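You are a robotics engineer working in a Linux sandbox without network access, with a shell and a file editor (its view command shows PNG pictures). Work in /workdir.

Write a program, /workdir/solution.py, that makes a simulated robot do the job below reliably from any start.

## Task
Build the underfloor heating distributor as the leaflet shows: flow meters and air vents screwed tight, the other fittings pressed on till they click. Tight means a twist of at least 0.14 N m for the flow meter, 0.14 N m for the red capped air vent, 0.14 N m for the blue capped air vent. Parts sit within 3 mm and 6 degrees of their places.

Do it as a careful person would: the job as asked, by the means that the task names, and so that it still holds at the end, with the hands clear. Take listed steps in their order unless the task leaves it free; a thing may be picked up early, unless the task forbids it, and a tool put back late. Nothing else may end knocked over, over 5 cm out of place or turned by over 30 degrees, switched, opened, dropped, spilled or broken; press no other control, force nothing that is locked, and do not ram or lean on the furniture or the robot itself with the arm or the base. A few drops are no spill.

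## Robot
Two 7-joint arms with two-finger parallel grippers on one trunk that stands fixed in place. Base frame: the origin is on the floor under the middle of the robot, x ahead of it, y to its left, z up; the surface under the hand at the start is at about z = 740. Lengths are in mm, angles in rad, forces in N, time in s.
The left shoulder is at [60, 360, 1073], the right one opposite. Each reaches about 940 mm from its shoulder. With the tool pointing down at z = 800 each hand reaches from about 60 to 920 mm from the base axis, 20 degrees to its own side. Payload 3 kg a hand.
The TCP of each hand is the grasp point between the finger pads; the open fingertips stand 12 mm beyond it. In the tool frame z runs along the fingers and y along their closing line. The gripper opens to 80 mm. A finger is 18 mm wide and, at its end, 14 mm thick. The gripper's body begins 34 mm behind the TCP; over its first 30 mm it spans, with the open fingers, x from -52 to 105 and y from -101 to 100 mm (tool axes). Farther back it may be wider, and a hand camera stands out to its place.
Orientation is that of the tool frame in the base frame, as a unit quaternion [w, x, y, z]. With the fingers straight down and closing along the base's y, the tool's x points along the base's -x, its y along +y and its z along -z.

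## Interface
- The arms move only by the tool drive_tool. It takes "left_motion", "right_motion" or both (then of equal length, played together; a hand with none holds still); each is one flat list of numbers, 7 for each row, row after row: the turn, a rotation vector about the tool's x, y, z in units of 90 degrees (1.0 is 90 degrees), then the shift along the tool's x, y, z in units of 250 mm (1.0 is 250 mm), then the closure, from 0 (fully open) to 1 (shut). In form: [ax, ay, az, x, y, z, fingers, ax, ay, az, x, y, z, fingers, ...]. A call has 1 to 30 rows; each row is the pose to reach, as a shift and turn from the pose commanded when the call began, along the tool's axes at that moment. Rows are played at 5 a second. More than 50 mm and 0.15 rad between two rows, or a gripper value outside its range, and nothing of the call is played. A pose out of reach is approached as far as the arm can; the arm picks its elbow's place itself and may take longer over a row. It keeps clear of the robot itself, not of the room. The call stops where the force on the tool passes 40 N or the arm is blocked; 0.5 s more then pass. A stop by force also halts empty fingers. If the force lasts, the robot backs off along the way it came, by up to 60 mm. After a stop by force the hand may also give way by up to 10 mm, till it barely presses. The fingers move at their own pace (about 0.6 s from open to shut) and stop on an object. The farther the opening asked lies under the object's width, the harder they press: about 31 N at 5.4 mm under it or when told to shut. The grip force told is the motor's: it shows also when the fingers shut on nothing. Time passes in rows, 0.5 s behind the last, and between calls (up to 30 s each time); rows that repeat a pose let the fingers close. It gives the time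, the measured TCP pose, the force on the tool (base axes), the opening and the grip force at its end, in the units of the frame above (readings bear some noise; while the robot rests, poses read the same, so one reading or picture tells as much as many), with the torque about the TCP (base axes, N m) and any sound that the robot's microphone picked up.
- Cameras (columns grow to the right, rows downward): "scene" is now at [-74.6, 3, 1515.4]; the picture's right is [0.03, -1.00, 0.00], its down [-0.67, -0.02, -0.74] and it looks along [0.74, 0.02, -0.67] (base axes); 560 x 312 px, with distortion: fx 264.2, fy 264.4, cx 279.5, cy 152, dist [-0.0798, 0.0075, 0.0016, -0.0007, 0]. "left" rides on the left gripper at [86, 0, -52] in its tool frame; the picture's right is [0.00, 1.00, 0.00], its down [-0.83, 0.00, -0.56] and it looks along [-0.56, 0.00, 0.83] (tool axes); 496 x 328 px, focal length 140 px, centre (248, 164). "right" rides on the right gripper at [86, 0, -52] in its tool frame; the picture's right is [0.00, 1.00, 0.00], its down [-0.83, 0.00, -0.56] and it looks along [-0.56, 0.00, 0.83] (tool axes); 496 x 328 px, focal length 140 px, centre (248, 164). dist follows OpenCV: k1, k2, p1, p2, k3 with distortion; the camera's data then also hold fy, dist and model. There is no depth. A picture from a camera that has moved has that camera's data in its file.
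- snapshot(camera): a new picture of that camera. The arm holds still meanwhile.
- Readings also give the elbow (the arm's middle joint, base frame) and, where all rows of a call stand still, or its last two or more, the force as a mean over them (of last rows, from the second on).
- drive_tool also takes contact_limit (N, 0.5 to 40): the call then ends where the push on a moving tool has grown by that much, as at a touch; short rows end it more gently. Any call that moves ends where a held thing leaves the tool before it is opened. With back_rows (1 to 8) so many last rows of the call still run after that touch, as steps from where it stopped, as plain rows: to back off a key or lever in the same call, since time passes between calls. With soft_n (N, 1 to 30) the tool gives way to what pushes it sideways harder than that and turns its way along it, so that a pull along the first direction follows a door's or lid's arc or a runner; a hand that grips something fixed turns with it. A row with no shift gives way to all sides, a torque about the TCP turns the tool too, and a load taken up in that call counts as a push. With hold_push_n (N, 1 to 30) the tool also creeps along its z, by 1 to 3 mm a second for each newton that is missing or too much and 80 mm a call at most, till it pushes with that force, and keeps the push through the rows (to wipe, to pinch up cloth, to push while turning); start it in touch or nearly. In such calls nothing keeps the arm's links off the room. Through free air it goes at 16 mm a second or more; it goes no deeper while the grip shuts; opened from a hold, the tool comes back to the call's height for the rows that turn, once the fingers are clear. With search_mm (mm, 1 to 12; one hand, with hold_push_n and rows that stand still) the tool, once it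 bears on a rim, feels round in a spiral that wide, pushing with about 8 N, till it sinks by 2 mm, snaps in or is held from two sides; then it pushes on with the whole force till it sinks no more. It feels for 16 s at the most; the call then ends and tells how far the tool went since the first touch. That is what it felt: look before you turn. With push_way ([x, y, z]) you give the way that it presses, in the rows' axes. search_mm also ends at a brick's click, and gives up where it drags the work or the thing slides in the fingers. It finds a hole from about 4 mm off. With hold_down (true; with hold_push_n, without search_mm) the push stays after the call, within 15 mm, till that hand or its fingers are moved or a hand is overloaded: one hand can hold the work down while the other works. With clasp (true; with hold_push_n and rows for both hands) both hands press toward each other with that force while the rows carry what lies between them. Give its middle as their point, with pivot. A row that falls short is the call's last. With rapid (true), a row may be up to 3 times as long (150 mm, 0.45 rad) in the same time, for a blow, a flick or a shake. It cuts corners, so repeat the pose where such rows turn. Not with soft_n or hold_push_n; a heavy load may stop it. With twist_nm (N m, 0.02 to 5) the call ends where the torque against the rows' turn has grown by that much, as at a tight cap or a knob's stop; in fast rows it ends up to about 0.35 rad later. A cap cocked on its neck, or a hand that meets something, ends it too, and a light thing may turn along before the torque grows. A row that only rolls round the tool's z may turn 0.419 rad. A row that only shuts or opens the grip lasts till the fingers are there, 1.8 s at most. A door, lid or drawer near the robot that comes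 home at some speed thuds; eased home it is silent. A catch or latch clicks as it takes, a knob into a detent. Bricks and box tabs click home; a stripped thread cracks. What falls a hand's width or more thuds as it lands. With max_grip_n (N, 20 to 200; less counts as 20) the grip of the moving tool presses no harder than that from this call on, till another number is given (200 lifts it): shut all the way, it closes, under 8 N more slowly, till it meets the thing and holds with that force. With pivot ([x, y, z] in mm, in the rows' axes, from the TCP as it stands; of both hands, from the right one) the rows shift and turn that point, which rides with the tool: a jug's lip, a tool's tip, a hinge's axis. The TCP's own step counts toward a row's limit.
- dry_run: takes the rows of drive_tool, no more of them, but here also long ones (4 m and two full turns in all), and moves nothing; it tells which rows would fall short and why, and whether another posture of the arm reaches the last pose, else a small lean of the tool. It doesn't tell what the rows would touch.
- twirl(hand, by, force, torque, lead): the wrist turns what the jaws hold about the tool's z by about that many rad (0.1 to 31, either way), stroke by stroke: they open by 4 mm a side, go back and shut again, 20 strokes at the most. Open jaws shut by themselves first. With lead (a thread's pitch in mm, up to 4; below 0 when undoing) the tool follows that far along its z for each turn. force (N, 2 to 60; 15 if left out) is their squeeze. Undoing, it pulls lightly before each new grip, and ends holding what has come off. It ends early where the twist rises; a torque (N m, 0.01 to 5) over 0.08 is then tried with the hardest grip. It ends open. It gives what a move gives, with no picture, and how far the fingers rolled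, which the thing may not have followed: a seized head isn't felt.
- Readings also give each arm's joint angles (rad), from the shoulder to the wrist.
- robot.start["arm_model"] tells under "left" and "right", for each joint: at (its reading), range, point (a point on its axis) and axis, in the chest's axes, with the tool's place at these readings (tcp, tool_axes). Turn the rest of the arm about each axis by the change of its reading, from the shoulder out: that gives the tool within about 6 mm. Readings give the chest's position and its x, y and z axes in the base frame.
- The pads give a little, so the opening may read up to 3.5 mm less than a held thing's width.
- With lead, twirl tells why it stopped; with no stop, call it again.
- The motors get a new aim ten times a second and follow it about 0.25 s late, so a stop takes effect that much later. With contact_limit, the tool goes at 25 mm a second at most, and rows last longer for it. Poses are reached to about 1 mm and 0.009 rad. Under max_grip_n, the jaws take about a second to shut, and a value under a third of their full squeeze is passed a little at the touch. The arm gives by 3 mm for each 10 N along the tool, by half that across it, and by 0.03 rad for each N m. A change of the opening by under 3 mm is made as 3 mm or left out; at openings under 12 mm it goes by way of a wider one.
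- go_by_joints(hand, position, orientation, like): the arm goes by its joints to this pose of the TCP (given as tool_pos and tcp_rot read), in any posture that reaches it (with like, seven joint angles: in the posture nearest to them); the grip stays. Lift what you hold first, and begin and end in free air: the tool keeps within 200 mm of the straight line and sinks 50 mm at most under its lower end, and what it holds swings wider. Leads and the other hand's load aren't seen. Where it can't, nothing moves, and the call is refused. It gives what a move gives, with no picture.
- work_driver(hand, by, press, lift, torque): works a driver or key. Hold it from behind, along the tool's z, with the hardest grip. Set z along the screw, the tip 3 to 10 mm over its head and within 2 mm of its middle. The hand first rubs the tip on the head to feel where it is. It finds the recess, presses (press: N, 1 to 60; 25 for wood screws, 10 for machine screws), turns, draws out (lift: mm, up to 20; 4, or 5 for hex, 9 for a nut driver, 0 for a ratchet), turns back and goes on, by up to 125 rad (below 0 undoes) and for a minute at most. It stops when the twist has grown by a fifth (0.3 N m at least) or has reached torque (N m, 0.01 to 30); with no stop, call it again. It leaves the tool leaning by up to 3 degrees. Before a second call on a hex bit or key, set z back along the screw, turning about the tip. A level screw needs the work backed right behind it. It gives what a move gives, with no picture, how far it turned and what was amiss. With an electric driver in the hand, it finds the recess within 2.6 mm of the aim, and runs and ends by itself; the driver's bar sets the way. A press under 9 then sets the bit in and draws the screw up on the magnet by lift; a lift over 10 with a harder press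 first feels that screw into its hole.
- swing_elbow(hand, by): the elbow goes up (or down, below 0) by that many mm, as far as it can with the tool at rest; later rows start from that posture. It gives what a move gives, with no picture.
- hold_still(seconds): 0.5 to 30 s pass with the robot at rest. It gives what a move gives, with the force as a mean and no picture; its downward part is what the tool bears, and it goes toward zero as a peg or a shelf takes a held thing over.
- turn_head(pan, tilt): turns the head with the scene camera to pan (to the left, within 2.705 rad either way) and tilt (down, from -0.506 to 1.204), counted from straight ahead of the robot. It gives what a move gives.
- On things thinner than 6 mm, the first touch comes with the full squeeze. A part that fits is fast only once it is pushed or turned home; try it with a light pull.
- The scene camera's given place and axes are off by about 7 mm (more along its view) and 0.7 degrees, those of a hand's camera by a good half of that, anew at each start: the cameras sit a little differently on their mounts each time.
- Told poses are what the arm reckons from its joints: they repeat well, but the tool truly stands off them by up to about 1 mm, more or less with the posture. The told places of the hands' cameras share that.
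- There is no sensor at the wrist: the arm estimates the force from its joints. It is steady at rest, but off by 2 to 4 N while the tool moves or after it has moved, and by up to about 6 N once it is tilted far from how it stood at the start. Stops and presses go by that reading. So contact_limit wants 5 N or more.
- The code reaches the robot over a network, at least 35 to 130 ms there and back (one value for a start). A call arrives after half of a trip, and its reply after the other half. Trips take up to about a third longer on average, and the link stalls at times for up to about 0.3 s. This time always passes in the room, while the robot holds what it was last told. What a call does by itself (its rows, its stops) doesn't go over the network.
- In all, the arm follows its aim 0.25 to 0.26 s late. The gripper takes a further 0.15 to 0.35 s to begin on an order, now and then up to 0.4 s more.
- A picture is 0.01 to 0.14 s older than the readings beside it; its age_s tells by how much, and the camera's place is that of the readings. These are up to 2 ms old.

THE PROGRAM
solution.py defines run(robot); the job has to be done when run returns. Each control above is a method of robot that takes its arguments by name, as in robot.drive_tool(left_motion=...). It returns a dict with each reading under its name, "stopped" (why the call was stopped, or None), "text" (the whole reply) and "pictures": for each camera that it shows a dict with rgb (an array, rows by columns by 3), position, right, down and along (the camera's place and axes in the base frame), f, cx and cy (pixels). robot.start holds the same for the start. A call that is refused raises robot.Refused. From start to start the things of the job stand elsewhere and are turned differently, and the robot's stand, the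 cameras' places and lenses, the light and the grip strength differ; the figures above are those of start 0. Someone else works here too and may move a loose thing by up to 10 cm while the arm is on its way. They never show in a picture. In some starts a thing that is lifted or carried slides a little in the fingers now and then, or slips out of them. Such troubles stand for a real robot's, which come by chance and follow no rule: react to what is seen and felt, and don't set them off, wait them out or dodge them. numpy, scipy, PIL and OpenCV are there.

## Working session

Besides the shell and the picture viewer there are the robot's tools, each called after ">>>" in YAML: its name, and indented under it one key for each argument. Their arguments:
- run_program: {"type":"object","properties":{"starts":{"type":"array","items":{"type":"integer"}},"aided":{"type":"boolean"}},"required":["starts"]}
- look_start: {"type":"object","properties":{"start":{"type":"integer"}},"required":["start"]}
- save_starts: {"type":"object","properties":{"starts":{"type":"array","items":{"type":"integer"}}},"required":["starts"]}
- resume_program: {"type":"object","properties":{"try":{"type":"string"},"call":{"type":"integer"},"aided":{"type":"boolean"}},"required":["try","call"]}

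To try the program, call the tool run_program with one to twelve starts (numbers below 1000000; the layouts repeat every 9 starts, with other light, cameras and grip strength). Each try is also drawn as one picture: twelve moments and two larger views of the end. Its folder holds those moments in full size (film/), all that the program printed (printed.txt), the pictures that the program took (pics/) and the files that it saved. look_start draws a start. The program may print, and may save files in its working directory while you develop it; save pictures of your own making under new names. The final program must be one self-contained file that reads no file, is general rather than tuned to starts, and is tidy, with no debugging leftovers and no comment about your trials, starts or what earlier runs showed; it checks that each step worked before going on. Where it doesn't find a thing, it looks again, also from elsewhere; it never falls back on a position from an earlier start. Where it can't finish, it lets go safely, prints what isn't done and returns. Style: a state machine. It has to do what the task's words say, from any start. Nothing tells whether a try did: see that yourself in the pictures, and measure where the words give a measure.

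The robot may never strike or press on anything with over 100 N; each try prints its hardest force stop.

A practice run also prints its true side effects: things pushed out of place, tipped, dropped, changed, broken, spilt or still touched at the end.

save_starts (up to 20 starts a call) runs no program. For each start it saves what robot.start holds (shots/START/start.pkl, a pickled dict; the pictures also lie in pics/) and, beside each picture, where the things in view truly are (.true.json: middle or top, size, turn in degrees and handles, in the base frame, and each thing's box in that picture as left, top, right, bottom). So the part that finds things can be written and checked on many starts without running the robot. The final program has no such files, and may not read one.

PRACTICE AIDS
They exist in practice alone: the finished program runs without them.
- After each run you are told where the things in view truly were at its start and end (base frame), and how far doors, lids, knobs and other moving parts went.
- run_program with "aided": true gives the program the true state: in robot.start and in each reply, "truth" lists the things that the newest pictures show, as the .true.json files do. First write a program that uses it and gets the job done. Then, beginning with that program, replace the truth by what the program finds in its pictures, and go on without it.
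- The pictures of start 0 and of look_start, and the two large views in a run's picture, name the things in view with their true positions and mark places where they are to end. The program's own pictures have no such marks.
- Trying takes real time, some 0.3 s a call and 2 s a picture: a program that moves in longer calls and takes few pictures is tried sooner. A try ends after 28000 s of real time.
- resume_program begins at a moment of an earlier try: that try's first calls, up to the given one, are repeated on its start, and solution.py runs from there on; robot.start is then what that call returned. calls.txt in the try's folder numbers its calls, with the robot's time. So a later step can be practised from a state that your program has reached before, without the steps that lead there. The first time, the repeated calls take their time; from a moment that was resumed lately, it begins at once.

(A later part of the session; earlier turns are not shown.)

```bash
cd /workdir/dev; cat build.sh debug.py h6.py barset.py ed.py pk.py sets.py mkres.py lg.py; cat t53.py t54.py; ls /workdir/runs | tail -40; df -h /workdir | tail -1
```

```text
#!/bin/bash
# usage: build.sh [final] | build.sh [extra dev files...]
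cd /workdir/dev
if [ "$1" = final ]; then cat src/*.py > ../solution.py; else cat src/*.py debug.py "$@" > ../solution.py; fi
python3 -m py_compile ../solution.py && wc -l ../solution.py


# ======== development only
import pickle, traceback, time as _time
np.set_printoptions(precision=1, suppress=True, linewidth=200)
class D:
    n = 0; t = 0.0; state = ''; calls = 0; log = open('log.txt', 'w'); truth = []; b = None; events = []
def L(*a):
    print('%7.1f c%d %-8s' % (D.t, D.calls, D.state), *a, file=D.log, flush=True)
def tool_angles(rot):
    import warnings; warnings.simplefilter('ignore'); return Rotation.from_matrix(rot @ DOWN).as_euler("ZYX", degrees=True) * [1, -1, 1]
def P_(p): return '%s%s' % (p.pos.round(1), tool_angles(p.rot).round(1))
def T_(t): return '%s %s tilt %.1f yaw %.1f' % (getattr(t, 'name', ''), t.pos.round(1), t.tilt, t.yaw)
def pack(w):
    f = lambda t: (t.name, t.pos, t.rot)
    return dict(table=w.table, board=w.board and f(w.board), rests=[f(t) for t in w.rests], loose=[f(t) for t in w.loose],
                missing=[f(t) for t in w.missing], slots=[(s.filled, f(s.part)) for s in w.slots])
def unpack(d):
    g = lambda t: Thing(t[0], Pose(t[1], t[2])); w = World(d['table'])
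    if d['board']:
        w.board = g(d['board']); w.slots = leaflet(w.board)
        w.rests, w.loose, w.missing = ([g(t) for t in d[k]] for k in ('rests', 'loose', 'missing'))
        for s, (filled, t) in zip(w.slots, d['slots']): s.filled = filled; s.part.put(g(t))
    return w
class Stop(BaseException): pass
D.began = _time.time(); D.most_calls, D.most_time = 1400, 3600
class Spy:
    def __init__(s, r): s.r = r; s.start = r.start; s.Refused = r.Refused; D.t = r.start['time']
    def __getattr__(s, name):
        def call(**kw):
            if D.calls > D.most_calls or _time.time() - D.began > D.most_time: raise Stop()
            D.calls += 1; x = getattr(s.r, name)(**kw); D.t = x.get('time', D.t)
            notes = [l.split('; the commanded')[0][:150] for l in x['text'].split('\n') if 'heard' in l or 'stopped' in l or 'out of reach' in l or 'short' in l]
            if name == 'drive_tool':
                h = 'left' if 'left_motion' in kw else 'right'; q = x[h + '_tcp_rot']
                L('   drive', h[0], len(kw[h + '_motion']) // 7, {k: v for k, v in kw.items() if 'motion' not in k} or '', vec(*x[h + '_tool_pos']),
                  tool_angles(Rotation.from_quat([*q[1:], q[0]]).as_matrix()), 'o', x[h + '_opening'], 'F', x[h + '_wrist_force'], 'Tz', x[h + '_ft_torque'][2],
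                  [n.replace('; the commanded pose is now the measured one', '') for n in notes] or '')
                D.last = x
            elif name == 'snapshot':
                D.n += 1; h = kw['camera']; b = D.b; a = b.hands[h]; D.truth = x.get('truth', [])
                pic = dict(x['pictures'][h]); pic['rgb'] = cv2.imencode('.png', pic['rgb'])[1]
                pickle.dump(dict(picture=pic, side=h, pose=(a.pose.pos, a.pose.rot), opening=a.opening, mount=a.mount, tint=a.tint, truth=D.truth, world=pack(b.world),
                                 part=b.move and (b.move.part.name, b.move.part.pos, b.move.part.rot)), open('%03d_%s.pk' % (D.n, D.state.lower()), 'wb'))
                near = [t for t in D.truth if b.move and b.move.part.name.split()[-1] in t['name'] and apart(t['centre'], b.move.part.middle) < 60]
                L('   look', D.n, *['%s %s z%s tilt %s yaw %s' % (t['name'][:14], t['centre'][:2], t['foot_top_z'][0], t['tilt'], t['yaw']) for t in near])
            else: L('  ', name, x['text'][:600].replace('\n', ' | '))
            return x
        return call
_settle = settle
def settle(thing, views, ways_off, *a, **k):
    fit = _settle(thing, views, ways_off, *a, **k); m = D.b and D.b.move
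    if fit.points and (D.state in ('AIM', 'CHECK', 'INSERT', 'CARRY', 'FIND', 'REGRIP') or m and thing is m.part or fit.share < 0.45 and fit.points > 15 and D.state != 'SURVEY'):
        L('      fit', T_(fit.pose), 'moved', (fit.pose.pos - thing.pos).round(1), 'n', fit.points, 'share %.2f' % fit.share, len(views))
    return fit
_step = Builder.step
def step(self, state):
    D.b = self; D.state = state.name
    if state is State.PLAN:
        pickle.dump(dict(world=pack(self.world), mounts={h: a.mount for h, a in self.hands.items()}, tints={h: a.tint for h, a in self.hands.items()}, asked={h: a.asked for h, a in self.hands.items()},
                         side=self.hand and self.hand.side), open('plan_%04d.pk' % D.calls, 'wb'))
    t0 = _time.process_time(); nxt = _step(self, state); m = self.move
    if state is State.PLAN and nxt in (State.AIM, State.PICK):
        L('MOVE', m.side, T_(m.part), 'pick', P_(m.pick), 'place', P_(m.place), 'slot' if m.slot else 'ASIDE', 'score %.1f' % m.score, 'joints', getattr(D, 'last', {}).get(m.side + '_joint angles'))
    if state is State.INSERT and self.hand.part: L('rise %.1f' % self.rise(), 'off', (self.hand.pose.pos - self.target().pos)[:2], 'tries', len(self.pecks))
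    if state in (State.PRESS, State.SCREW) and self.hand.part: L('rise %.1f' % self.rise())
    if state is State.PICK and self.hand.part: L('hold', self.hand.hold.pos, 'planned', m.grip.inverse().pos)
    if nxt is State.RECOVER: L('TROUBLE')
    L('->', nxt.name, 'cpu %.1f' % (_time.process_time() - t0))
    return nxt
Builder.step = step
RESUME = None
def run(robot):
    b = Builder(Spy(robot)); D.b = b; t0 = _time.time()
    try:
        if RESUME:
            d = pickle.loads(RESUME); b.world = unpack(d['world']); b.hand = b.hands.get(d['side'])
            for h, a in b.hands.items(): a.mount = d['mounts'][h]; a.tint = d['tints'][h]; a.asked = d['asked'][h]
            b.run(State.PLAN)
        else: b.run()
    except Stop:
        print('STOPPED BY CAP in', D.state)
    except Exception:
        print(traceback.format_exc()[-900:])
    print('robot %.0f s, real %.0f s, %d calls, %d pictures' % (D.t, _time.time() - t0, D.calls, D.n))

# ======== bar drop harness (development only)
class Hb: done = set(); rng = None; armed = False; c0 = 0
_carry, _plan, _reach = Builder.carry, Builder.plan, Hand.reach
def reach(self, poses, openings=None, **o):
    if not Hb.armed: return _reach(self, poses, openings, **o)
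    Hb.armed = False; k = int(min(2 + Hb.rng.exponential(5), len(poses) - 1)); part = self.part
    ops = [0.0] * k + [50.0] * 5; rows = (poses + poses[-1:] * 5)[:k + 5]
    self.part = None; self.play(rows, ops); self.jaws(0); L('DROP at row', k, 'of', len(poses)); print('drop', part.name, k, len(poses)); self.part = part
    raise Trouble('harness drop')
def carry(self):
    n = self.move.part.name
    if Hb.rng is None: Hb.rng = np.random.default_rng(int(abs(self.hands['left'].mount[0]) * 1e4))
    if n in BARS and n not in Hb.done: Hb.done.add(n); Hb.armed = True; Hb.c0 = D.calls
    return _carry(self)
def plan(self):
    if self.world.slots[1].filled and not self.world.missing and all(stands(p) for p in self.world.loose) or D.calls > 600: print('HARNESS END', self.all_tries); return State.END
    return _plan(self)
Builder.carry, Builder.plan, Hand.reach = carry, plan, reach
exec(open('sets.py').read())
def groups(pats=('039',)):
    out=[]
    for d in sorted(sum((glob.glob('/workdir/runs/%s_start*'%p) for p in pats),[])):
        run=os.path.basename(d); fs=sorted(glob.glob(d+'/[0-9][0-9][0-9]_*.pk')); prev=False; seen=set()
        for k,f in enumerate(fs):
            isf=f.endswith('find.pk')
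            if isf and not prev:
                n=int(os.path.basename(f)[:3]); dd=pickle.load(open(f,'rb')); miss=[m[0] for m in dd['world']['missing']]
                for name in miss:
                    if name in BARS:
                        tr=[t for g in fs[k:k+6] for t in pickle.load(open(g,'rb'))['truth'] if t['name'].startswith(name.split()[0]+' band')]
                        key=tr and (name,round(tr[0]['centre'][0]/60),round(tr[0]['centre'][1]/400),round(tr[0]['tilt']/20))
                        if tr and key not in seen: seen.add(key); out.append((run,n,name,tr[0]))
            prev=isf
    return out
def true_poses(name,t):
    sh=SHAPES[name]; out=[]
    for s in ((1,-1) if 5<t['tilt']<175 else (1,)):
        for flip in (0,180):
            rot=turn('ZY',[t['yaw']+90+flip,s*t['tilt']]); out.append(Thing(name,Pose(vec(*t['centre'])-rot@sh.middle,rot)))
    return out
if __name__=='__main__':
    for run,n,name,t in groups():
        vs=[pk(run,n+k) for k in range(3)]; w=vs[0].world
        fits=[settle(p,vs,FREE,w.things,reaches=(4,3,2.5,2,1.5)) for p in true_poses(name,t)]; b=max(fits,key=lambda f:f.share); ax=b.pose.place(16*UP)
        alt=[settle(Thing(name,b.pose.turned(about(a*b.pose.rot[:,1]),ax)),vs,FREE,w.things,reaches=(6,4,3,2.5,2,1.5)) for a in (90,180,270)]
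        S=Search(vs,w.things); lk=lambda f:float(S.likeness(f.pose.shape,f.pose.pos[None],f.pose.rot[None])[0])
        print(run[-7:],n,name[:4],t['centre'],t['tilt'],t['yaw'],'| %.2f n%d lk%.2f'%(b.share,b.points,lk(b)),'| alt',['%.2f n%d lk%.2f d%d'%(f.share,f.points,lk(f),between(f.pose.rot,b.pose.rot)) for f in alt],flush=True)
def sub(fn,a,b,n=1):
    s=open(fn).read(); assert s.count(a)>=1,(fn,a); assert n==0 or s.count(a)==n,(fn,a,s.count(a)); open(fn,'w').write(s.replace(a,b))
def cut(fn,a,b,new):
    s=open(fn).read(); i=s.index(a); j=s.index(b,i) if b else len(s); open(fn,'w').write(s[:i]+new+s[j:])
H,S,C,F,W,P,A,M=['/workdir/dev/src/%s.py'%x for x in ('00_head','10_shapes','20_camera','30_fit','35_world','40_plan','50_hand','60_machine')]
exec(open('/workdir/dev/load.py').read())
def unpack(d):
    g = lambda t: Thing(t[0], Pose(t[1], t[2])); w = World(d['table'])
    if d['board']:
        w.board = g(d['board']); w.slots = leaflet(w.board)
        w.rests, w.loose, w.missing = ([g(t) for t in d[k]] for k in ('rests', 'loose', 'missing'))
        for s, (filled, t) in zip(w.slots, d['slots']): s.filled = filled; s.part.put(g(t))
    return w
def tints(run):
    fn='/workdir/runs/%s/tints.pk'%run
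    if not os.path.exists(fn):
        vs=[pk(run,n,False) for n in range(1,21)]
        pickle.dump({h:colour_cast([v for v in vs if v.hand==h],740.) for h in SIGN},open(fn,'wb'))
    return pickle.load(open(fn,'rb'))
def pk(run,n,tinted=True):
    f=glob.glob('/workdir/runs/%s/%03d_*.pk'%(run,n))[0]; d=pickle.load(open(f,'rb')); p=dict(d['picture']); p['rgb']=cv2.imdecode(p['rgb'],1)
    m=d['mount']
    if not m.any():
        for g in sorted(glob.glob('/workdir/runs/%s/plan_*.pk'%run))[:1]: m=pickle.load(open(g,'rb'))['mounts'][d['side']]
    v=View(p,m,(d['tint'] if d.get('tint') is not None else tints(run)[d['side']]) if tinted else None,[]); v.tp,v.tR=d['pose']; v.opening=d['opening']; dress(v); v.world=unpack(d['world']); v.table=v.world.table; v.truth=d['truth']; v.hand=d['side']; v.name=f
    v.part=d['part'] and Thing(d['part'][0],Pose(*d['part'][1:])); return v
def T_(t): return '%s %s tilt %.1f yaw %.1f' % (getattr(t, 'name', ''), t.pos.round(1), t.tilt, t.yaw)
def around(v,p,r):
    c,d=v.project(p); s=r*v.focal/d; return np.int32([c[0]-s,c[1]-s,c[0]+s,c[1]+s])
exec(open('/workdir/dev/pk.py').read())
import re
def survey_runs(): 
    return sorted([os.path.basename(d) for p in ('026','027','028','029','03?','04?') for d in glob.glob('/workdir/runs/%s_start*'%p) if os.path.exists(d+'/020_survey.pk') and glob.glob(d+'/plan_*')],key=lambda r:int(r.split('start')[1]))
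def layout(run): return int(run.split('start')[1])%9
def first_world(run): return unpack(pickle.load(open(sorted(glob.glob('/workdir/runs/%s/plan_*.pk'%run))[0],'rb'))['world'])
REF={0:'028_start27',1:'027_start19',2:'028_start20',3:'028_start21',4:'028_start22',5:'028_start23',6:'028_start24',7:'028_start25',8:'028_start26'}
def ref_world(run): return first_world(REF[layout(run)])
def survey_views(run): return [pk(run,n) for n in range(1,21)]
import sys
open('/workdir/dev/res.py','w').write('\nRESUME = %r\n'%open('/workdir/runs/%s/plan_%04d.pk'%(sys.argv[1],int(sys.argv[2])),'rb').read())
import sys,re
# lg.py run from_line to_line [drop-regex]
L=open('/workdir/runs/%s/log.txt'%sys.argv[1]).read().split('\n'); a,b=int(sys.argv[2]),int(sys.argv[3]); drop=sys.argv[4] if len(sys.argv)>4 else 'XXXX'
prev=None; out=[]
for l in L[a-1:b]:
    if '->' in l or 'every row is in' in l or re.search(drop,l): continue
    l=re.sub(r"stopped in row (\d+) \(\w+ hand\): the ",r"@\1 ",l); l=l.replace('force on the tool changed by as much as was asked','touch').replace('torque grew by the amount asked','twist').replace("'contact_limit': ",'cl').replace("'max_grip_n': ",'g').replace("'twist_nm': ",'tw')
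    l=re.sub(r' +',' ',l); l=re.sub(r'^ ?[\d.]+ ','',l); l=l.replace('[ ','[').replace(' ]',']')
    if ' fit ' in l and out and ' fit ' in out[-1] and l.split()[1] in('INSERT','CARRY') and out[-1].split()[1]==l.split()[1]: out[-1]=l[:200]; continue
    out.append(l[:200])
print('\n'.join(out))
__name__='x'; exec(open('barset.py').read())
ims=[]
for run,n,name,t in groups():
    if (run[-2:],n) in (('58',37),('59',31),('60',48),('63',44),('64',39),('62',34),('56',69),('61',34)):
        v=pk(run,n+1); b=true_poses(name,t)[0]; c=v.project(vec(*t['centre']))[0]
        ims.append(draw(v,[],np.int32([c[0]-160,c[1]-50,c[0]+160,c[1]+50]),s=2.4))
montage(ims,2)
__name__='x'; exec(open('barset.py').read())
def model(colour,stud,nut,cap,split):
    base=[s for s in bar_shape(colour,stud).solids if not (s.colour==GREY and s.corners[:,2].min()<-10)]
    return Shape(*base,*(drum(nut,(split,0),BRASS,y=y) for y in STUDS),*(drum(cap,(-18,split),BRASS,y=y) for y in STUDS))
run='039_start64'; ns=[39,40,41,61,62,63]
fs=sorted(glob.glob('/workdir/runs/%s/[0-9][0-9][0-9]_pick.pk'%run)); print([os.path.basename(f)[:3] for f in fs][10:20])
t=[g for g in groups() if g[0]==run][0][3]; vs=[pk(run,n) for n in (39,40,41)]
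for nut,cap,split in [(11,9.5,-8),(9.5,9.5,-8),(10,10.5,-8),(10.5,9,-10)]:
    SHAPES['blue bar']=model(BLUE,10.3,nut,cap,split)
    f=max((settle(p,vs,FREE,vs[0].world.things,reaches=(4,3,2.5,2,1.5)) for p in true_poses('blue bar',t)),key=lambda f:f.share); print(nut,cap,split,T_(f.pose),f.points,f.share)
SHAPES['blue bar']=model(BLUE,10.3,9.5,9.5,-8); b=Thing('blue bar',f.pose); ims=[]
for n in (39,40,50,51,52,53):
    v=pk(run,n); ims.append(draw(v,[b],around(v,b.place(vec(0,0,-5)),45),size=480))
montage(ims,3)
033_start39
033_start40
033_start41
033_start42
033_start43
033_start44
033_start45
033_start46
034_start0
035_start43
036_start43
037_start43
038_start47
038_start48
038_start49
038_start50
038_start51
038_start52
038_start53
038_start54
038_start55
039_start56
039_start57
039_start58
039_start59
039_start60
039_start61
039_start62
039_start63
039_start64
040_start100
040_start101
040_start102
040_start103
040_start104
040_start105
040_start106
040_start107
040_start108
040_start109
/dev/vda        252G  7.2G   75G   9% /
```

```bash
cd /workdir/dev; ls /workdir/runs/040_start103 | head; cat /workdir/runs/040_start103/printed.txt | head -20; grep -l "INSERT: the left arm falls short\|INSERT: the right arm falls short" /workdir/runs/*/printed.txt; for r in 038_start47 038_start48 038_start49 038_start50 038_start51 038_start52 038_start53 038_start54 038_start55; do echo $r; grep -n "MOVE.*bar" /workdir/runs/$r/log.txt | cut -c1-230; done
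```

```text
calls.txt
film
film.png
pics
printed.txt
solution.py
INSERT: the left arm falls short
PICK: the fingers met something on their way to the red bar
PICK: the fingers met something on their way to the red bar
PICK: the fingers met something on their way to the red bar
PICK: the fingers met something on their way to the red bar
PICK: the fingers met something on their way to the red bar
PICK: the fingers met something on their way to the red bar
PICK: the fingers met something on their way to the red bar
PICK: the fingers met something on their way to the red bar
PICK: the fingers met something on their way to the red bar
PICK: the fingers met something on their way to the red bar
PICK: the fingers met something on their way to the red bar
PICK: the fingers met something on their way to the red bar
PICK: the fingers met something on their way to the red bar
PICK: the fingers met something on their way to the red bar
PICK: the fingers met something on their way to the red bar
Giving up: too many tries have failed.
Not fitted: red bar, clamp, clamp, clamp, clamp, flow meter, flow meter, flow meter, actuator, actuator, actuator, blue vent, red vent, red thermometer, blue thermometer, red wheel, blue wheel.
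/workdir/runs/038_start54/printed.txt
/workdir/runs/040_start103/printed.txt
038_start47
90:  152.1 c67 PLAN     MOVE right blue bar [ 929.  -290.3  765.7] tilt 0.0 yaw -0.3 pick [ 926.3 -265.1  781.2][-82.7 -14.1  28.9] place [710.3  -0.4 799. ][-90. -16.   0.] slot score -2.5 joints [-0.579, -0.229, 0.291, 2.663, 0.
151:  214.8 c97 PLAN     MOVE left red bar [931.  235.2 765.7] tilt 0.0 yaw -0.0 pick [928.3 260.  781.3][ 77.9 -18.5 -34. ] place [806.3   1.9 826.9][ 90. -22.   0.] slot score -4.6 joints [0.785, 0.52, -0.211, 2.147, 0.056, 0.23
038_start48
131:  170.8 c89 PLAN     MOVE right blue bar [ 929.8 -190.   765.5] tilt 0.0 yaw -0.0 pick [ 927.1 -164.8  781.1][-79.6 -12.2  41.1] place [710.2  98.3 798.9][-90. -16.   0.] slot score -8.2 joints [1.051, 0.578, -0.459, 2.138, 0.
173:  218.5 c110 PLAN     MOVE left red bar [931.  334.1 765.5] tilt 0.0 yaw -0.2 pick [928.3 359.  781.1][ 85.   -8.8 -28.4] place [806.2  99.9 826.9][ 90. -10.  -0.] slot score -2.4 joints [0.318, -0.274, -0.637, 2.662, -0.257, 
038_start49
131:  176.4 c89 PLAN     MOVE right blue bar [ 928.4 -291.1  766. ] tilt 0.0 yaw 0.1 pick [ 925.6 -266.   781.5][-82.2 -14.1  28.9] place [709.6  -2.  799.3][-90. -16.   0.] slot score -2.4 joints [0.412, 0.475, 0.059, 2.189, -0.1
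233:  265.6 c139 PLAN     MOVE right blue bar [ 931.6 -291.9  766. ] tilt 0.0 yaw 0.7 pick [ 928.6 -266.8  781.5][-81.2 -13.8  31. ] place [709.6  -2.  799.3][-90. -16.   0.] slot score -2.9 joints [0.089, 1.178, 0.005, 0.934, 0.4
273:  307.7 c158 PLAN     MOVE left red bar [929.4 235.2 766. ] tilt 0.0 yaw -0.1 pick [926.7 260.1 781.6][ 77.8 -18.5 -34. ] place [805.6   0.2 827.2][ 90. -22.  -0.] slot score -4.1 joints [0.038, -0.232, -0.351, 2.667, -0.119, 
038_start50
89:  139.2 c67 PLAN     MOVE right blue bar [ 929.8 -289.7  766.4] tilt 0.0 yaw 0.1 pick [ 927.  -264.5  781.9][-82.2 -14.1  28.9] place [709.7  -1.  799.7][-90. -16.  -0.] slot score -2.6 joints [0.154, 0.382, 0.166, 2.41, 0.719,
129:  181.4 c86 PLAN     MOVE left red bar [930.2 233.5 766.4] tilt 0.0 yaw 0.0 pick [927.4 258.3 782. ][ 80.  -19.7 -27.7] place [805.7   1.3 827.6][ 90. -22.   0.] slot score -8.7 joints [0.19, -0.246, -0.51, 2.663, -0.182, 0.70
038_start51
87:  131.1 c65 PLAN     MOVE right blue bar [ 929.9 -290.5  765.6] tilt 0.0 yaw 0.2 pick [ 927.1 -265.4  781.2][-81.7 -13.8  31. ] place [710.2  -1.8 799. ][-90.1 -16.    0. ] slot score -2.7 joints [0.368, 0.51, 0.131, 2.178, -0.
150:  169.0 c101 PLAN     MOVE right blue bar [ 874.9 -311.8  759.7] tilt 90.0 yaw -98.6 pick [ 832.  -281.   763.2][-8.6 10.   0. ] place [504.4  34.8 805.3][-15. -76.   0.] ASIDE score 5.2 joints [0.229, 0.75, 0.028, 1.374, -0.0
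217:  242.0 c135 PLAN     MOVE right blue bar [504.9   8.1 757.6] tilt 0.0 yaw -15.2 pick [511.6  32.9 775.1][ 74.8 -10.   -0. ] place [710.2  -0.2 797.1][ 89.9 -10.    0. ] slot score 6.9 joints [-0.318, -0.211, 0.021, 2.658, 0.0
318:  338.8 c187 PLAN     MOVE left red bar [930.1 233.9 765.6] tilt 0.0 yaw -0.7 pick [927.7 258.8 781.3][ 76.6 -18.1 -36. ] place [806.2   0.4 826.9][ 89.9 -22.   -0. ] slot score -4.5 joints [-0.332, 0.442, 0.878, 2.122, -0.483
038_start52
110:  161.5 c78 PLAN     MOVE right blue bar [ 929.8 -290.5  765.7] tilt 0.0 yaw -0.0 pick [ 927.  -265.3  781.3][-81.9 -13.8  31. ] place [709.8  -1.2 799.1][-90.1 -16.    0. ] slot score -2.6 joints [-0.089, 0.377, 0.199, 2.433,
171:  223.2 c108 PLAN     MOVE left red bar [930.3 234.1 765.7] tilt 0.0 yaw -0.2 pick [927.6 258.9 781.4][ 77.7 -18.5 -34. ] place [805.8   0.9 827. ][ 89.9 -22.    0. ] slot score -4.3 joints [0.618, 0.394, -0.304, 2.351, 0.215,
038_start53
110:  165.1 c78 PLAN     MOVE right blue bar [ 930.7 -291.   765.4] tilt 0.0 yaw 0.1 pick [ 928.  -265.8  781. ][-81.8 -13.8  31. ] place [709.9  -1.  798.8][-90. -16.   0.] slot score -2.8 joints [0.157, 0.389, 0.07, 2.313, -0.17
171:  226.7 c108 PLAN     MOVE left red bar [930.2 235.4 765.4] tilt 0.0 yaw -0.3 pick [926.7 260.9 782.7][ 82.5 -14.3 -26.9] place [805.9   0.9 826.8][ 90. -16.   0.] slot score -12.3 joints [0.319, 0.351, -0.229, 2.419, 0.269, 0
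038_start54
181:  222.1 c115 PLAN     MOVE right blue bar [ 931.8 -290.9  765.6] tilt 0.0 yaw -0.2 pick [ 929.1 -265.7  781.2][-82.1 -13.8  31. ] place [710.1  -1.1 798.9][-90. -16.  -0.] slot score -2.9 joints [0.456, 0.443, -0.042, 2.258, -
242:  283.9 c145 PLAN     MOVE left red bar [929.7 235.3 765.6] tilt 0.0 yaw -0.1 pick [927.  260.1 781.2][ 77.8 -18.5 -34. ] place [806.1   1.2 826.8][ 90. -22.  -0.] slot score -4.2 joints [0.794, 0.529, -0.222, 2.091, 0.138, 0.
281:  322.2 c167 PLAN     MOVE left red bar [915.6 245.  765.6] tilt 0.0 yaw -5.5 pick [915.2 270.1 781.1][ 77.4 -14.3 -26.9] place [806.1   0.9 826.9][ 90. -16.   0.] slot score -5.0 joints [0.466, 0.763, -0.3, 1.389, 0.244, 1.02
345:  381.3 c199 PLAN     MOVE left red bar [904.5 246.2 765.6] tilt 0.0 yaw -17.4 pick [909.3 270.7 781.2][ 60.5 -18.5 -34. ] place [806.1   1.2 826.8][ 90. -22.  -0.] slot score -3.7 joints [-0.503, 0.367, 0.307, 2.435, 0.136, 0
038_start55
89:  142.4 c67 PLAN     MOVE right blue bar [ 930.8 -289.9  765.6] tilt 0.0 yaw -0.2 pick [ 928.2 -264.8  781.2][-82.  -13.8  31. ] place [710.2  -0.7 798.9][-90. -16.   0.] slot score -2.8 joints [0.585, 0.433, -0.164, 2.272, 0.3
150:  205.9 c97 PLAN     MOVE left red bar [928.9 235.1 765.6] tilt 0.0 yaw -0.2 pick [926.2 259.9 781.2][ 77.7 -18.5 -34. ] place [806.2   1.6 826.8][ 90. -22.   0.] slot score -4.1 joints [0.546, 0.384, -0.276, 2.429, 0.195, 0.0
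```

```bash
cd /workdir/dev; python3 lg.py 038_start54 242 285 | cut -c1-220; echo; grep -n "" /workdir/runs/040_start103/calls.txt | sed -n 95,135p | cut -c1-200
```

```text
c145 PLAN MOVE left red bar [929.7 235.3 765.6] tilt 0.0 yaw -0.1 pick [927. 260.1 781.2][77.8 -18.5 -34.] place [806.1 1.2 826.8][90. -22. -0.] slot score -4.2 joints [0.794, 0.529, -0.222, 2.091, 0.
c146 AIM drive l 20 [760.9 0.6 851.4] [89.8 -21.8 0.1] o 60.1 F [-1.2, -0.6, 0.5] Tz 0.01 
c147 AIM look 52 red banded man [930.0, 259.0] z748.0 tilt 0 yaw -90.0
c148 AIM drive l 5 [805.9 0.8 844.2] [90.2 -22.3 0.1] o 60.1 F [0.1, -0.5, 0.5] Tz 0.05 
c149 AIM look 53 red banded man [930.0, 259.0] z748.0 tilt 0 yaw -90.0
c149 AIM fit board [757.4 -24.6 739.6] tilt 0.0 yaw 0.0 moved [-0.7 0.5 0.] n 506 share 0.62 2
c150 PICK drive l 12 [891. 271.8 849.4] [84.4 -8.1 -32.5] o 62.8 F [-0.7, -1.4, -1.4] Tz 0.48 
c151 PICK look 54 red banded man [930.0, 259.0] z748.0 tilt 0 yaw -90.0
c151 PICK fit red bar [929.5 235.3 765.6] tilt 0.0 yaw -0.0 moved [-0.2 0. 0.] n 397 share 0.77 1
c152 PICK drive l 9 {cl8.0} [926.2 259.2 781.3] [85. -8.6 -32.4] o 62.8 F [-0.6, -2.4, -0.4] Tz 0.4 
c153 PICK look 55 red banded man [930.0, 259.0] z748.0 tilt 0 yaw -90.0
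c153 PICK fit red bar [929.5 235.5 765.6] tilt 0.0 yaw -0.1 moved [-0. 0.2 0.] n 246 share 0.76 1
c154 PICK drive l 2 {g200} [927. 258.8 782.7] [84.9 -8.6 -32.8] o 44.1 F [-2.1, -1.8, 3.0] Tz 0.16 
c155 PICK drive l 6 [926.6 259.4 784.5] [77.5 -18.5 -33.6] o 42.1 F [-1.0, -2.1, 4.7] Tz 0.14 
c156 PICK drive l 6 [927.7 260.3 788.9] [78.8 -15.9 -33.7] o 32.0 F [-3.9, -3.0, 11.4] Tz 0.57 
c157 PICK drive l 1 [925.6 261. 791.8] [77.2 -18.3 -34.4] o 32.0 F [-0.2, -0.5, 8.6] Tz 0.29 
c157 PICK hold [17.2 0. 25.6] planned [17.5 5.9 22.9]
c158 CARRY drive l 19 [880.8 296.8 850.6] [77.1 -21.3 -34.5] o 0.0 F [-0.8, -2.2, -1.1] Tz 0.42 ['@5 held thing left the tool']
c158 CARRY TROUBLE
c159 RECOVER drive l 2 [880.8 296.4 851.] [77.1 -21.3 -34.5] o 45.6 F [-0.9, -0.9, -0.4] Tz 0.21 
c160 RECOVER drive l 4 [880.8 296.4 851.] [77.1 -21.3 -34.5] o 45.6 F [-0.9, -0.8, -0.4] Tz 0.23 
c161 FIND drive l 26 [779.6 404.9 909.6] [-55.1 5. -0.2] o 80.0 F [-0.9, 0.0, -0.4] Tz 0.14 
c162 FIND look 56 red banded man [918.0, 268.0] z748.0 tilt 0 yaw -95.0
c163 FIND drive l 12 [731. 293.9 908.7] [-0. 5. 0.1] o 80.0 F [-0.4, -0.5, -1.5] Tz 0.08 
c164 FIND look 57 red banded man [918.0, 268.0] z748.0 tilt 0 yaw -95.0
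c165 FIND drive l 10 [769.2 184.7 909.3] [45.2 -0.1 0.] o 80.0 F [-1.8, -1.1, -0.4] Tz 0.13 
c166 FIND look 58 red banded man [918.0, 268.0] z748.0 tilt 0 yaw -95.0
c166 FIND fit red thermometer [728.8 292. 739.6] tilt 0.0 yaw -37.1 moved [-0.4 0.5 0.] n 90 share 0.74 1
c166 FIND fit flow meter [728.1 215.2 739.6] tilt 0.0 yaw 101.5 moved [0.2 0.9 0.] n 231 share 0.79 2
c166 FIND fit clamp [605.2 342.7 739.6] tilt 0.0 yaw 176.2 moved [-0.1 0.1 0.] n 31 share 0.71 1
c166 FIND fit red bar [915.6 245. 765.6] tilt 0.0 yaw -5.5 moved [-1.3 2.9 0.] n 1194 share 0.65 3
c167 PLAN MOVE left red bar [915.6 245. 765.6] tilt 0.0 yaw -5.5 pick [915.2 270.1 781.1][77.4 -14.3 -26.9] place [806.1 0.9 826.9][90. -16. 0.] slot score -5.0 joints [0.466, 0.763, -0.3, 1.389, 0.24
c168 AIM drive l 13 [761.7 0.5 852.1] [89.9 -15.8 -0.] o 59.7 F [0.0, -1.1, 0.4] Tz 0.08 
c169 AIM look 59 red banded man [918.0, 268.0] z748.0 tilt 0 yaw -95.0
c170 AIM drive l 5 [805.6 1.7 837.1] [89.8 -16.3 -0.] o 59.7 F [-0.6, -0.7, -0.3] Tz 0.13 

95:95 183.1 s snapshot
96:96 187.3 s drive_tool
97:97 187.4 s snapshot
98:98 189.3 s drive_tool
99:99 191.8 s drive_tool
100:100 192.6 s drive_tool
101:101 197.5 s drive_tool
102:102 197.6 s snapshot
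103:103 205.7 s drive_tool
104:104 207.3 s drive_tool
105:105 208.9 s drive_tool
106:106 209.0 s snapshot
107:107 214.5 s drive_tool
108:108 214.5 s dry_run
109:109 219.5 s drive_tool
110:110 219.6 s snapshot
111:111 221.2 s drive_tool
112:112 221.2 s snapshot
113:113 224.5 s drive_tool
114:114 224.5 s snapshot
115:115 228.9 s drive_tool
116:116 229.0 s snapshot
117:117 230.9 s drive_tool
118:118 232.7 s drive_tool
119:119 234.7 s drive_tool
120:120 235.7 s drive_tool
121:121 240.1 s drive_tool
122:122 240.1 s snapshot
123:123 247.6 s drive_tool
124:124 249.5 s drive_tool
125:125 253.8 s drive_tool
126:126 255.6 s drive_tool
127:127 258.1 s drive_tool
128:128 259.1 s drive_tool
129:129 262.1 s drive_tool
130:130 263.4 s drive_tool
131:131 267.8 s drive_tool
132:132 269.6 s drive_tool
133:133 274.0 s drive_tool
134:134 275.8 s drive_tool
135:135 279.8 s drive_tool
```

```bash
cd /workdir/dev; for r in 038_start47 038_start49 038_start50 038_start51 038_start52 038_start53 038_start55 038_start48; do echo $r; n=$(grep -n "MOVE.*red bar.*slot" /workdir/runs/$r/log.txt | tail -1 | cut -d: -f1); python3 lg.py $r $n $((n+45)) | grep -E "CARRY|INSERT|RELEASE" | cut -c1-200 | head -8; done
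```

```text
038_start47
c109 CARRY drive l 19 [804.9 1.2 915.9] [89.6 -22.7 0.3] o 32.0 F [0.7, 3.9, -7.1] Tz 0.0 
c110 CARRY look 40 red banded man [805.0, -1.0] z880.0 tilt 1 yaw -91.0
c110 CARRY fit red bar [804.9 -24.6 901.7] tilt 1.1 yaw 0.3 moved [0. -0.1 -0.1] n 191 share 0.57 1
c111 INSERT drive l 28 {cl8.0} [806.3 0.5 822.4] [89.8 -21.6 0.] o 32.0 F [-0.3, 5.0, -4.7] Tz 0.21 ['@28 touch']
c111 INSERT rise 0.0 off [-0.6 -0.1] tries 14
c112 RELEASE drive l 2 [807. 0.3 822.6] [89.3 -21.6 -0.] o 49.9 F [1.9, 3.6, 1.0] Tz -0.1 
c113 RELEASE drive l 5 [806.9 0.6 870.9] [89.2 -21.6 -0.1] o 49.9 F [1.5, 2.6, 0.2] Tz -0.14 
038_start49
c171 CARRY drive l 19 [806.7 2.5 920.5] [90.7 -23.9 0.4] o 31.9 F [0.1, -0.4, -6.2] Tz -0.16 
c172 CARRY look 49 red banded man [806.0, 2.0] z877.0 tilt 4 yaw -90.0
c172 CARRY fit red bar [806.5 -21.8 908.3] tilt 4.1 yaw -0.2 moved [-0. -0.1 -0.1] n 172 share 0.62 1
c173 INSERT drive l 29 {cl8.0} [806.1 -1.6 841.6] [90.4 -19.9 -0.1] o 31.9 F [2.0, 0.6, -7.7] Tz -0.32 ['@17 touch']
c173 INSERT rise 19.7 off [0.8 -0.] tries 14
c174 INSERT drive l 4 [805.3 -1.7 857.5] [90.7 -19.8 -0.1] o 31.9 F [-0.5, 1.0, -5.0] Tz -0.14 
c175 INSERT drive l 24 {cl8.0} [806.2 -2. 821.9] [90.2 -20. -0.] o 31.9 F [-1.5, 1.2, -3.9] Tz -0.3 ['@24 touch']
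c175 INSERT rise 0.0 off [0.9 -0.4] tries 13
038_start50
c98 CARRY drive l 19 [808.1 2.4 920.4] [90.6 -24.3 0.5] o 31.9 F [0.1, -0.4, -5.0] Tz -0.01 
c99 CARRY look 37 red banded man [808.0, 6.0] z873.0 tilt 5 yaw -90.0
c99 CARRY fit red bar [808.5 -19.2 908.6] tilt 5.5 yaw 1.2 moved [-0. -0.2 -0.1] n 137 share 0.69 1
c100 INSERT drive l 29 {cl8.0} [806.4 -5.4 821.5] [90. -19.1 -0.] o 31.9 F [-7.3, 2.5, -4.3] Tz 0.12 ['@29 touch']
c100 INSERT rise -0.7 off [-0.2 0.1] tries 14
c101 RELEASE drive l 2 [806.4 -5.8 821.7] [90. -19.2 0.] o 49.9 F [0.0, 0.1, 1.0] Tz -0.05 
c102 RELEASE drive l 5 [806.6 -5.5 872.7] [89.5 -18.6 0.] o 49.9 F [-0.3, 0.8, 0.7] Tz -0.05 
038_start51
c200 CARRY drive l 19 [804.8 0.3 908.3] [89.8 -23.7 -0.1] o 32.1 F [0.9, -0.2, -6.8] Tz 0.0 
c201 CARRY look 69 red banded man [805.0, 2.0] z859.0 tilt 6 yaw -90.0
c201 CARRY fit red bar [804.8 -23.3 897.6] tilt 5.7 yaw -0.1 moved [0. -0. 0.] n 144 share 0.85 1
c202 INSERT drive l 28 {cl8.0} [806.3 -3. 820.8] [89.7 -17.9 -0.] o 32.1 F [1.2, -1.2, -4.8] Tz -0.12 ['@27 touch']
c202 INSERT rise 0.1 off [-0. 0.8] tries 14
c203 RELEASE drive l 2 [805.2 -3.2 821.1] [89.7 -17.9 -0.] o 50.0 F [1.5, -1.0, 0.4] Tz -0.18 
c204 RELEASE drive l 5 [806.1 -2.9 870.3] [89.7 -17.9 -0.] o 50.0 F [2.2, -0.7, -0.9] Tz -0.08 
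038_start52
c120 CARRY drive l 19 [806.2 -0.8 916.1] [90.1 -22.9 -0.4] o 32.1 F [-0.5, -1.0, -4.3] Tz -0.01 
c121 CARRY look 43 red banded man [806.0, 0.0] z880.0 tilt 1 yaw -90.0
c121 CARRY fit red bar [806.5 -25. 902.1] tilt 1.9 yaw 0.5 moved [-0. -0. 0.] n 140 share 0.79 1
c122 INSERT drive l 28 {cl8.0} [806.5 -2.5 822.4] [90. -21.4 0.1] o 32.1 F [0.3, -0.8, -4.6] Tz 0.06 ['@28 touch']
c122 INSERT rise -0.2 off [0.2 0.2] tries 14
c123 RELEASE drive l 2 [806.6 -2.7 822.8] [89.9 -20.9 0.1] o 50.0 F [0.6, -3.1, 1.3] Tz 0.0 
c124 RELEASE drive l 5 [806.5 -2.6 870.4] [89.9 -20.9 0.1] o 50.0 F [0.2, -1.8, 3.6] Tz -0.16 
038_start53
c120 CARRY drive l 19 [805.8 1.1 918.2] [90. -16.8 -0.3] o 32.0 F [0.7, -0.2, -6.1] Tz 0.09 
c121 CARRY look 43 red banded man [806.0, -1.0] z886.0 tilt 1 yaw -90.0
c121 CARRY fit red bar [806.1 -23.9 905.1] tilt 0.6 yaw 0.5 moved [-0. 0. 0.] n 136 share 0.84 1
c122 INSERT drive l 29 {cl8.0} [805.4 1.4 820.5] [89.8 -16.2 0.1] o 32.0 F [1.9, 1.2, -4.5] Tz 0.11 ['@29 touch']
c122 INSERT rise -0.3 off [-0.3 0.7] tries 14
c123 RELEASE drive l 2 [805.2 1.2 819.3] [89.8 -16.2 0.1] o 50.0 F [0.9, 1.7, 0.1] Tz 0.06 
c124 RELEASE drive l 5 [805.2 1.5 870.6] [89.8 -16.2 0.1] o 50.0 F [1.2, 1.7, -0.7] Tz 0.13 
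038_start55
c110 CARRY drive l 19 [807.8 3. 920.9] [90.5 -23.9 0.4] o 32.0 F [0.0, 0.1, -8.0] Tz -0.06 
c111 CARRY look 40 red banded man [808.0, 2.0] z875.0 tilt 5 yaw -90.0
c111 CARRY fit red bar [808.2 -22.2 909.6] tilt 5.3 yaw 1.1 moved [0. -0. -0.] n 155 share 0.65 1
c112 INSERT drive l 29 {cl8.0} [806.4 -1.2 848.9] [89.9 -18.4 0.1] o 32.0 F [-0.9, 0.1, -8.5] Tz -0.06 ['@14 touch']
c112 INSERT rise 27.7 off [0.1 0.] tries 14
c113 INSERT drive l 2 [807. -1.5 856.8] [89.3 -18.8 0.1] o 32.0 F [-0.4, -0.1, -8.3] Tz -0.31 
c114 INSERT drive l 24 {cl8.0} [806.6 -1.1 849.4] [89.7 -18.2 -0.1] o 32.0 F [-1.4, 0.2, -7.3] Tz -0.05 ['@9 touch']
c114 INSERT rise 28.2 off [0.3 0.1] tries 13
038_start48
c122 CARRY drive l 18 [807.7 100.2 917.1] [90.5 -11.7 -0.1] o 31.9 F [1.6, 0.3, -6.3] Tz -0.12 
c123 CARRY look 43 red banded man [808.0, 100.0] z876.0 tilt 5 yaw -89.0
c123 CARRY fit red bar [808.3 75.3 910.7] tilt 5.0 yaw 1.3 moved [-0. 0.1 0.] n 131 share 0.69 1
c124 INSERT drive l 29 {cl8.0} [806.4 97.9 844.5] [89.7 -6.3 0.3] o 31.9 F [-3.5, 0.7, -3.9] Tz 0.29 ['@14 touch']
c124 INSERT rise 28.5 off [-0.2 -0.4] tries 14
c125 INSERT drive l 2 [806.4 98.4 850.9] [89.4 -6.6 0.2] o 31.9 F [-0.7, 0.3, -6.9] Tz 0.07 
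c126 INSERT drive l 24 {cl8.0} [808.8 98.2 848.1] [88.9 -6.6 0.1] o 31.9 F [0.3, 0.3, -2.3] Tz 0.17 ['@8 touch']
c126 INSERT rise 32.1 off [2.2 -0.1] tries 13
```

```bash
cd /workdir/dev; grep -n "falls short\|TROUBLE" /workdir/runs/038_start54/log.txt | head; n=$(grep -n "INSERT   TROUBLE" /workdir/runs/038_start54/log.txt | head -1| cut -d: -f1); python3 lg.py 038_start54 $((n-22)) $((n+12)) | cut -c1-260; grep -n "out of reach" /workdir/runs/038_start54/log.txt | cut -c1-400 | head -3;  grep -h "dry_run" /workdir/runs/038_start5*/log.txt | grep "short" | cut -c1-600 | head -5
```

```text
58:  105.7 c49 CARRY    TROUBLE
141:  190.7 c95 CARRY    TROUBLE
263:  307.7 c158 CARRY    TROUBLE
312:  349.0 c181 INSERT   TROUBLE
c173 PICK look 61 red banded man [918.0, 268.0] z748.0 tilt 0 yaw -95.0
c173 PICK fit red bar [915.6 245.1 765.6] tilt 0.0 yaw -5.2 moved [-0. 0. 0.] n 379 share 0.76 1
c174 PICK drive l 8 {cl8.0} [914.3 268.4 781.] [83. -3.9 -25.8] o 62.8 F [-0.8, -1.7, -0.5] Tz 0.33 
c175 PICK look 62 red banded man [918.0, 268.0] z748.0 tilt 0 yaw -95.0
c175 PICK fit red bar [915.7 245.5 765.6] tilt 0.0 yaw -5.1 moved [0.1 0.4 0.] n 241 share 0.77 1
c176 PICK drive l 2 {g200} [914.8 268.3 780.1] [83. -3.8 -25.7] o 32.0 F [-0.7, -1.3, -6.6] Tz 0.17 
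c177 PICK drive l 6 [915.5 269. 784.6] [78.3 -12.9 -26.9] o 32.0 F [-2.6, -1.9, 1.9] Tz 0.46 
c178 PICK drive l 1 [913.4 269.6 786.6] [76.9 -14.3 -27.2] o 32.0 F [1.8, -1.3, 0.9] Tz 0.03 
c178 PICK hold [19.6 -0. 20.] planned [19.7 4.3 21.5]
c179 CARRY drive l 19 [805.2 2.9 910.1] [90.1 -17.5 0.4] o 32.0 F [-0.6, -0.8, -6.1] Tz 0.09 
c180 CARRY look 63 red banded man [805.0, 3.0] z867.0 tilt 5 yaw -90.0
c180 CARRY fit red bar [804.9 -21.6 900.5] tilt 5.3 yaw -0.6 moved [0. 0. -0.] n 121 share 0.84 1
c181 INSERT drive l 28 {cl8.0} [804.2 0.6 903.2] [90.7 -12.8 -0.2] o 32.0 F [0.3, 0.1, -5.8] Tz 0.24 ['left hand out of reach, approached as far as the arm can: row 3 (row 3: the arm is stretched; sho
c181 INSERT rise 83.8 off [-1.2 1.7] tries 14
c181 INSERT TROUBLE
c182 RECOVER drive l 1 [803.5 0.1 905.2] [90.7 -12.7 -0.1] o 32.0 F [-0.1, -0.6, -6.2] Tz 0.17 
c183 RECOVER drive l 16 [912.5 269.9 845.4] [77.1 -14.3 -27.1] o 32.0 F [-0.5, -1.5, -7.5] Tz 0.24 
c184 RECOVER drive l 11 {cl8.0} [913.8 269.3 786.5] [77.1 -14.2 -27.1] o 32.0 F [-1.3, -1.6, -7.3] Tz 0.38 ['@11 touch']
c185 RECOVER drive l 2 [913.9 269.3 786.7] [77.1 -14.2 -27.1] o 62.0 F [-0.7, -1.4, -1.1] Tz 0.3 
c186 RECOVER drive l 5 [914. 269.6 844.3] [77.1 -14.2 -27.1] o 62.0 F [0.3, -2.5, -1.3] Tz 0.28 
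c187 RECOVER look 64 red banded man [914.0, 268.0] z741.0 tilt 2 yaw -104.0
c187 RECOVER fit red bar [908.8 243.9 765.6] tilt 0.0 yaw -12.5 moved [-2.2 -2.1 0.] n 298 share 0.34 1
c187 RECOVER fit red bar [907.1 244.5 765.6] tilt 0.0 yaw -14.8 moved [-3.9 -1.5 0.] n 288 share 0.70 1
c188 PLAN MOVE left flow meter [855.4 338.9 739.6] tilt 0.0 yaw 149.8 pick [854.5 339.1 781.][-15.2 15. -0.] place [582. 455. 781.][-15. 15. 0.] ASIDE score 9.4 joints [0.096, 1.164, -0.037, 0.941, 0.
310:  349.0 c181 INSERT      drive l 28 {'contact_limit': 8.0} [804.2   0.6 903.2] [ 90.7 -12.8  -0.2] o 32.0 F [0.3, 0.1, -5.8] Tz 0.24 ['left hand out of reach, approached as far as the arm can: row 3 (row 3: the arm is stretched; short by 7.0 mm and 0.0 rad)']
  169.0 c86 PLAN        dry_run right hand would fall short: row 6, 7 (row 6: joint 5 at its end (1 is at the shoulder); short by 54.0 mm and 1.449 rad; another posture of the arm reaches the last pose)
  169.0 c87 PLAN        dry_run right hand would fall short: row 6, 7 (row 6: joint 5 at its end (1 is at the shoulder); short by 47.0 mm and 1.292 rad; another posture of the arm reaches the last pose)
  169.0 c88 PLAN        dry_run right hand would fall short: row 6, 7 (row 6: joint 5 at its end (1 is at the shoulder); short by 51.0 mm and 1.396 rad; another posture of the arm reaches the last pose)
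  169.0 c89 PLAN        dry_run right hand would fall short: row 6, 7 (row 6: joint 5 at its end (1 is at the shoulder); short by 60.0 mm and 1.553 rad; another posture of the arm reaches the last pose)
  169.0 c90 PLAN        dry_run right hand would fall short: row 6, 7 (row 6: joint 2, 5 at its end (1 is at the shoulder); short by 39.0 mm and 1.012 rad; another posture of the arm reaches the last pose)
```

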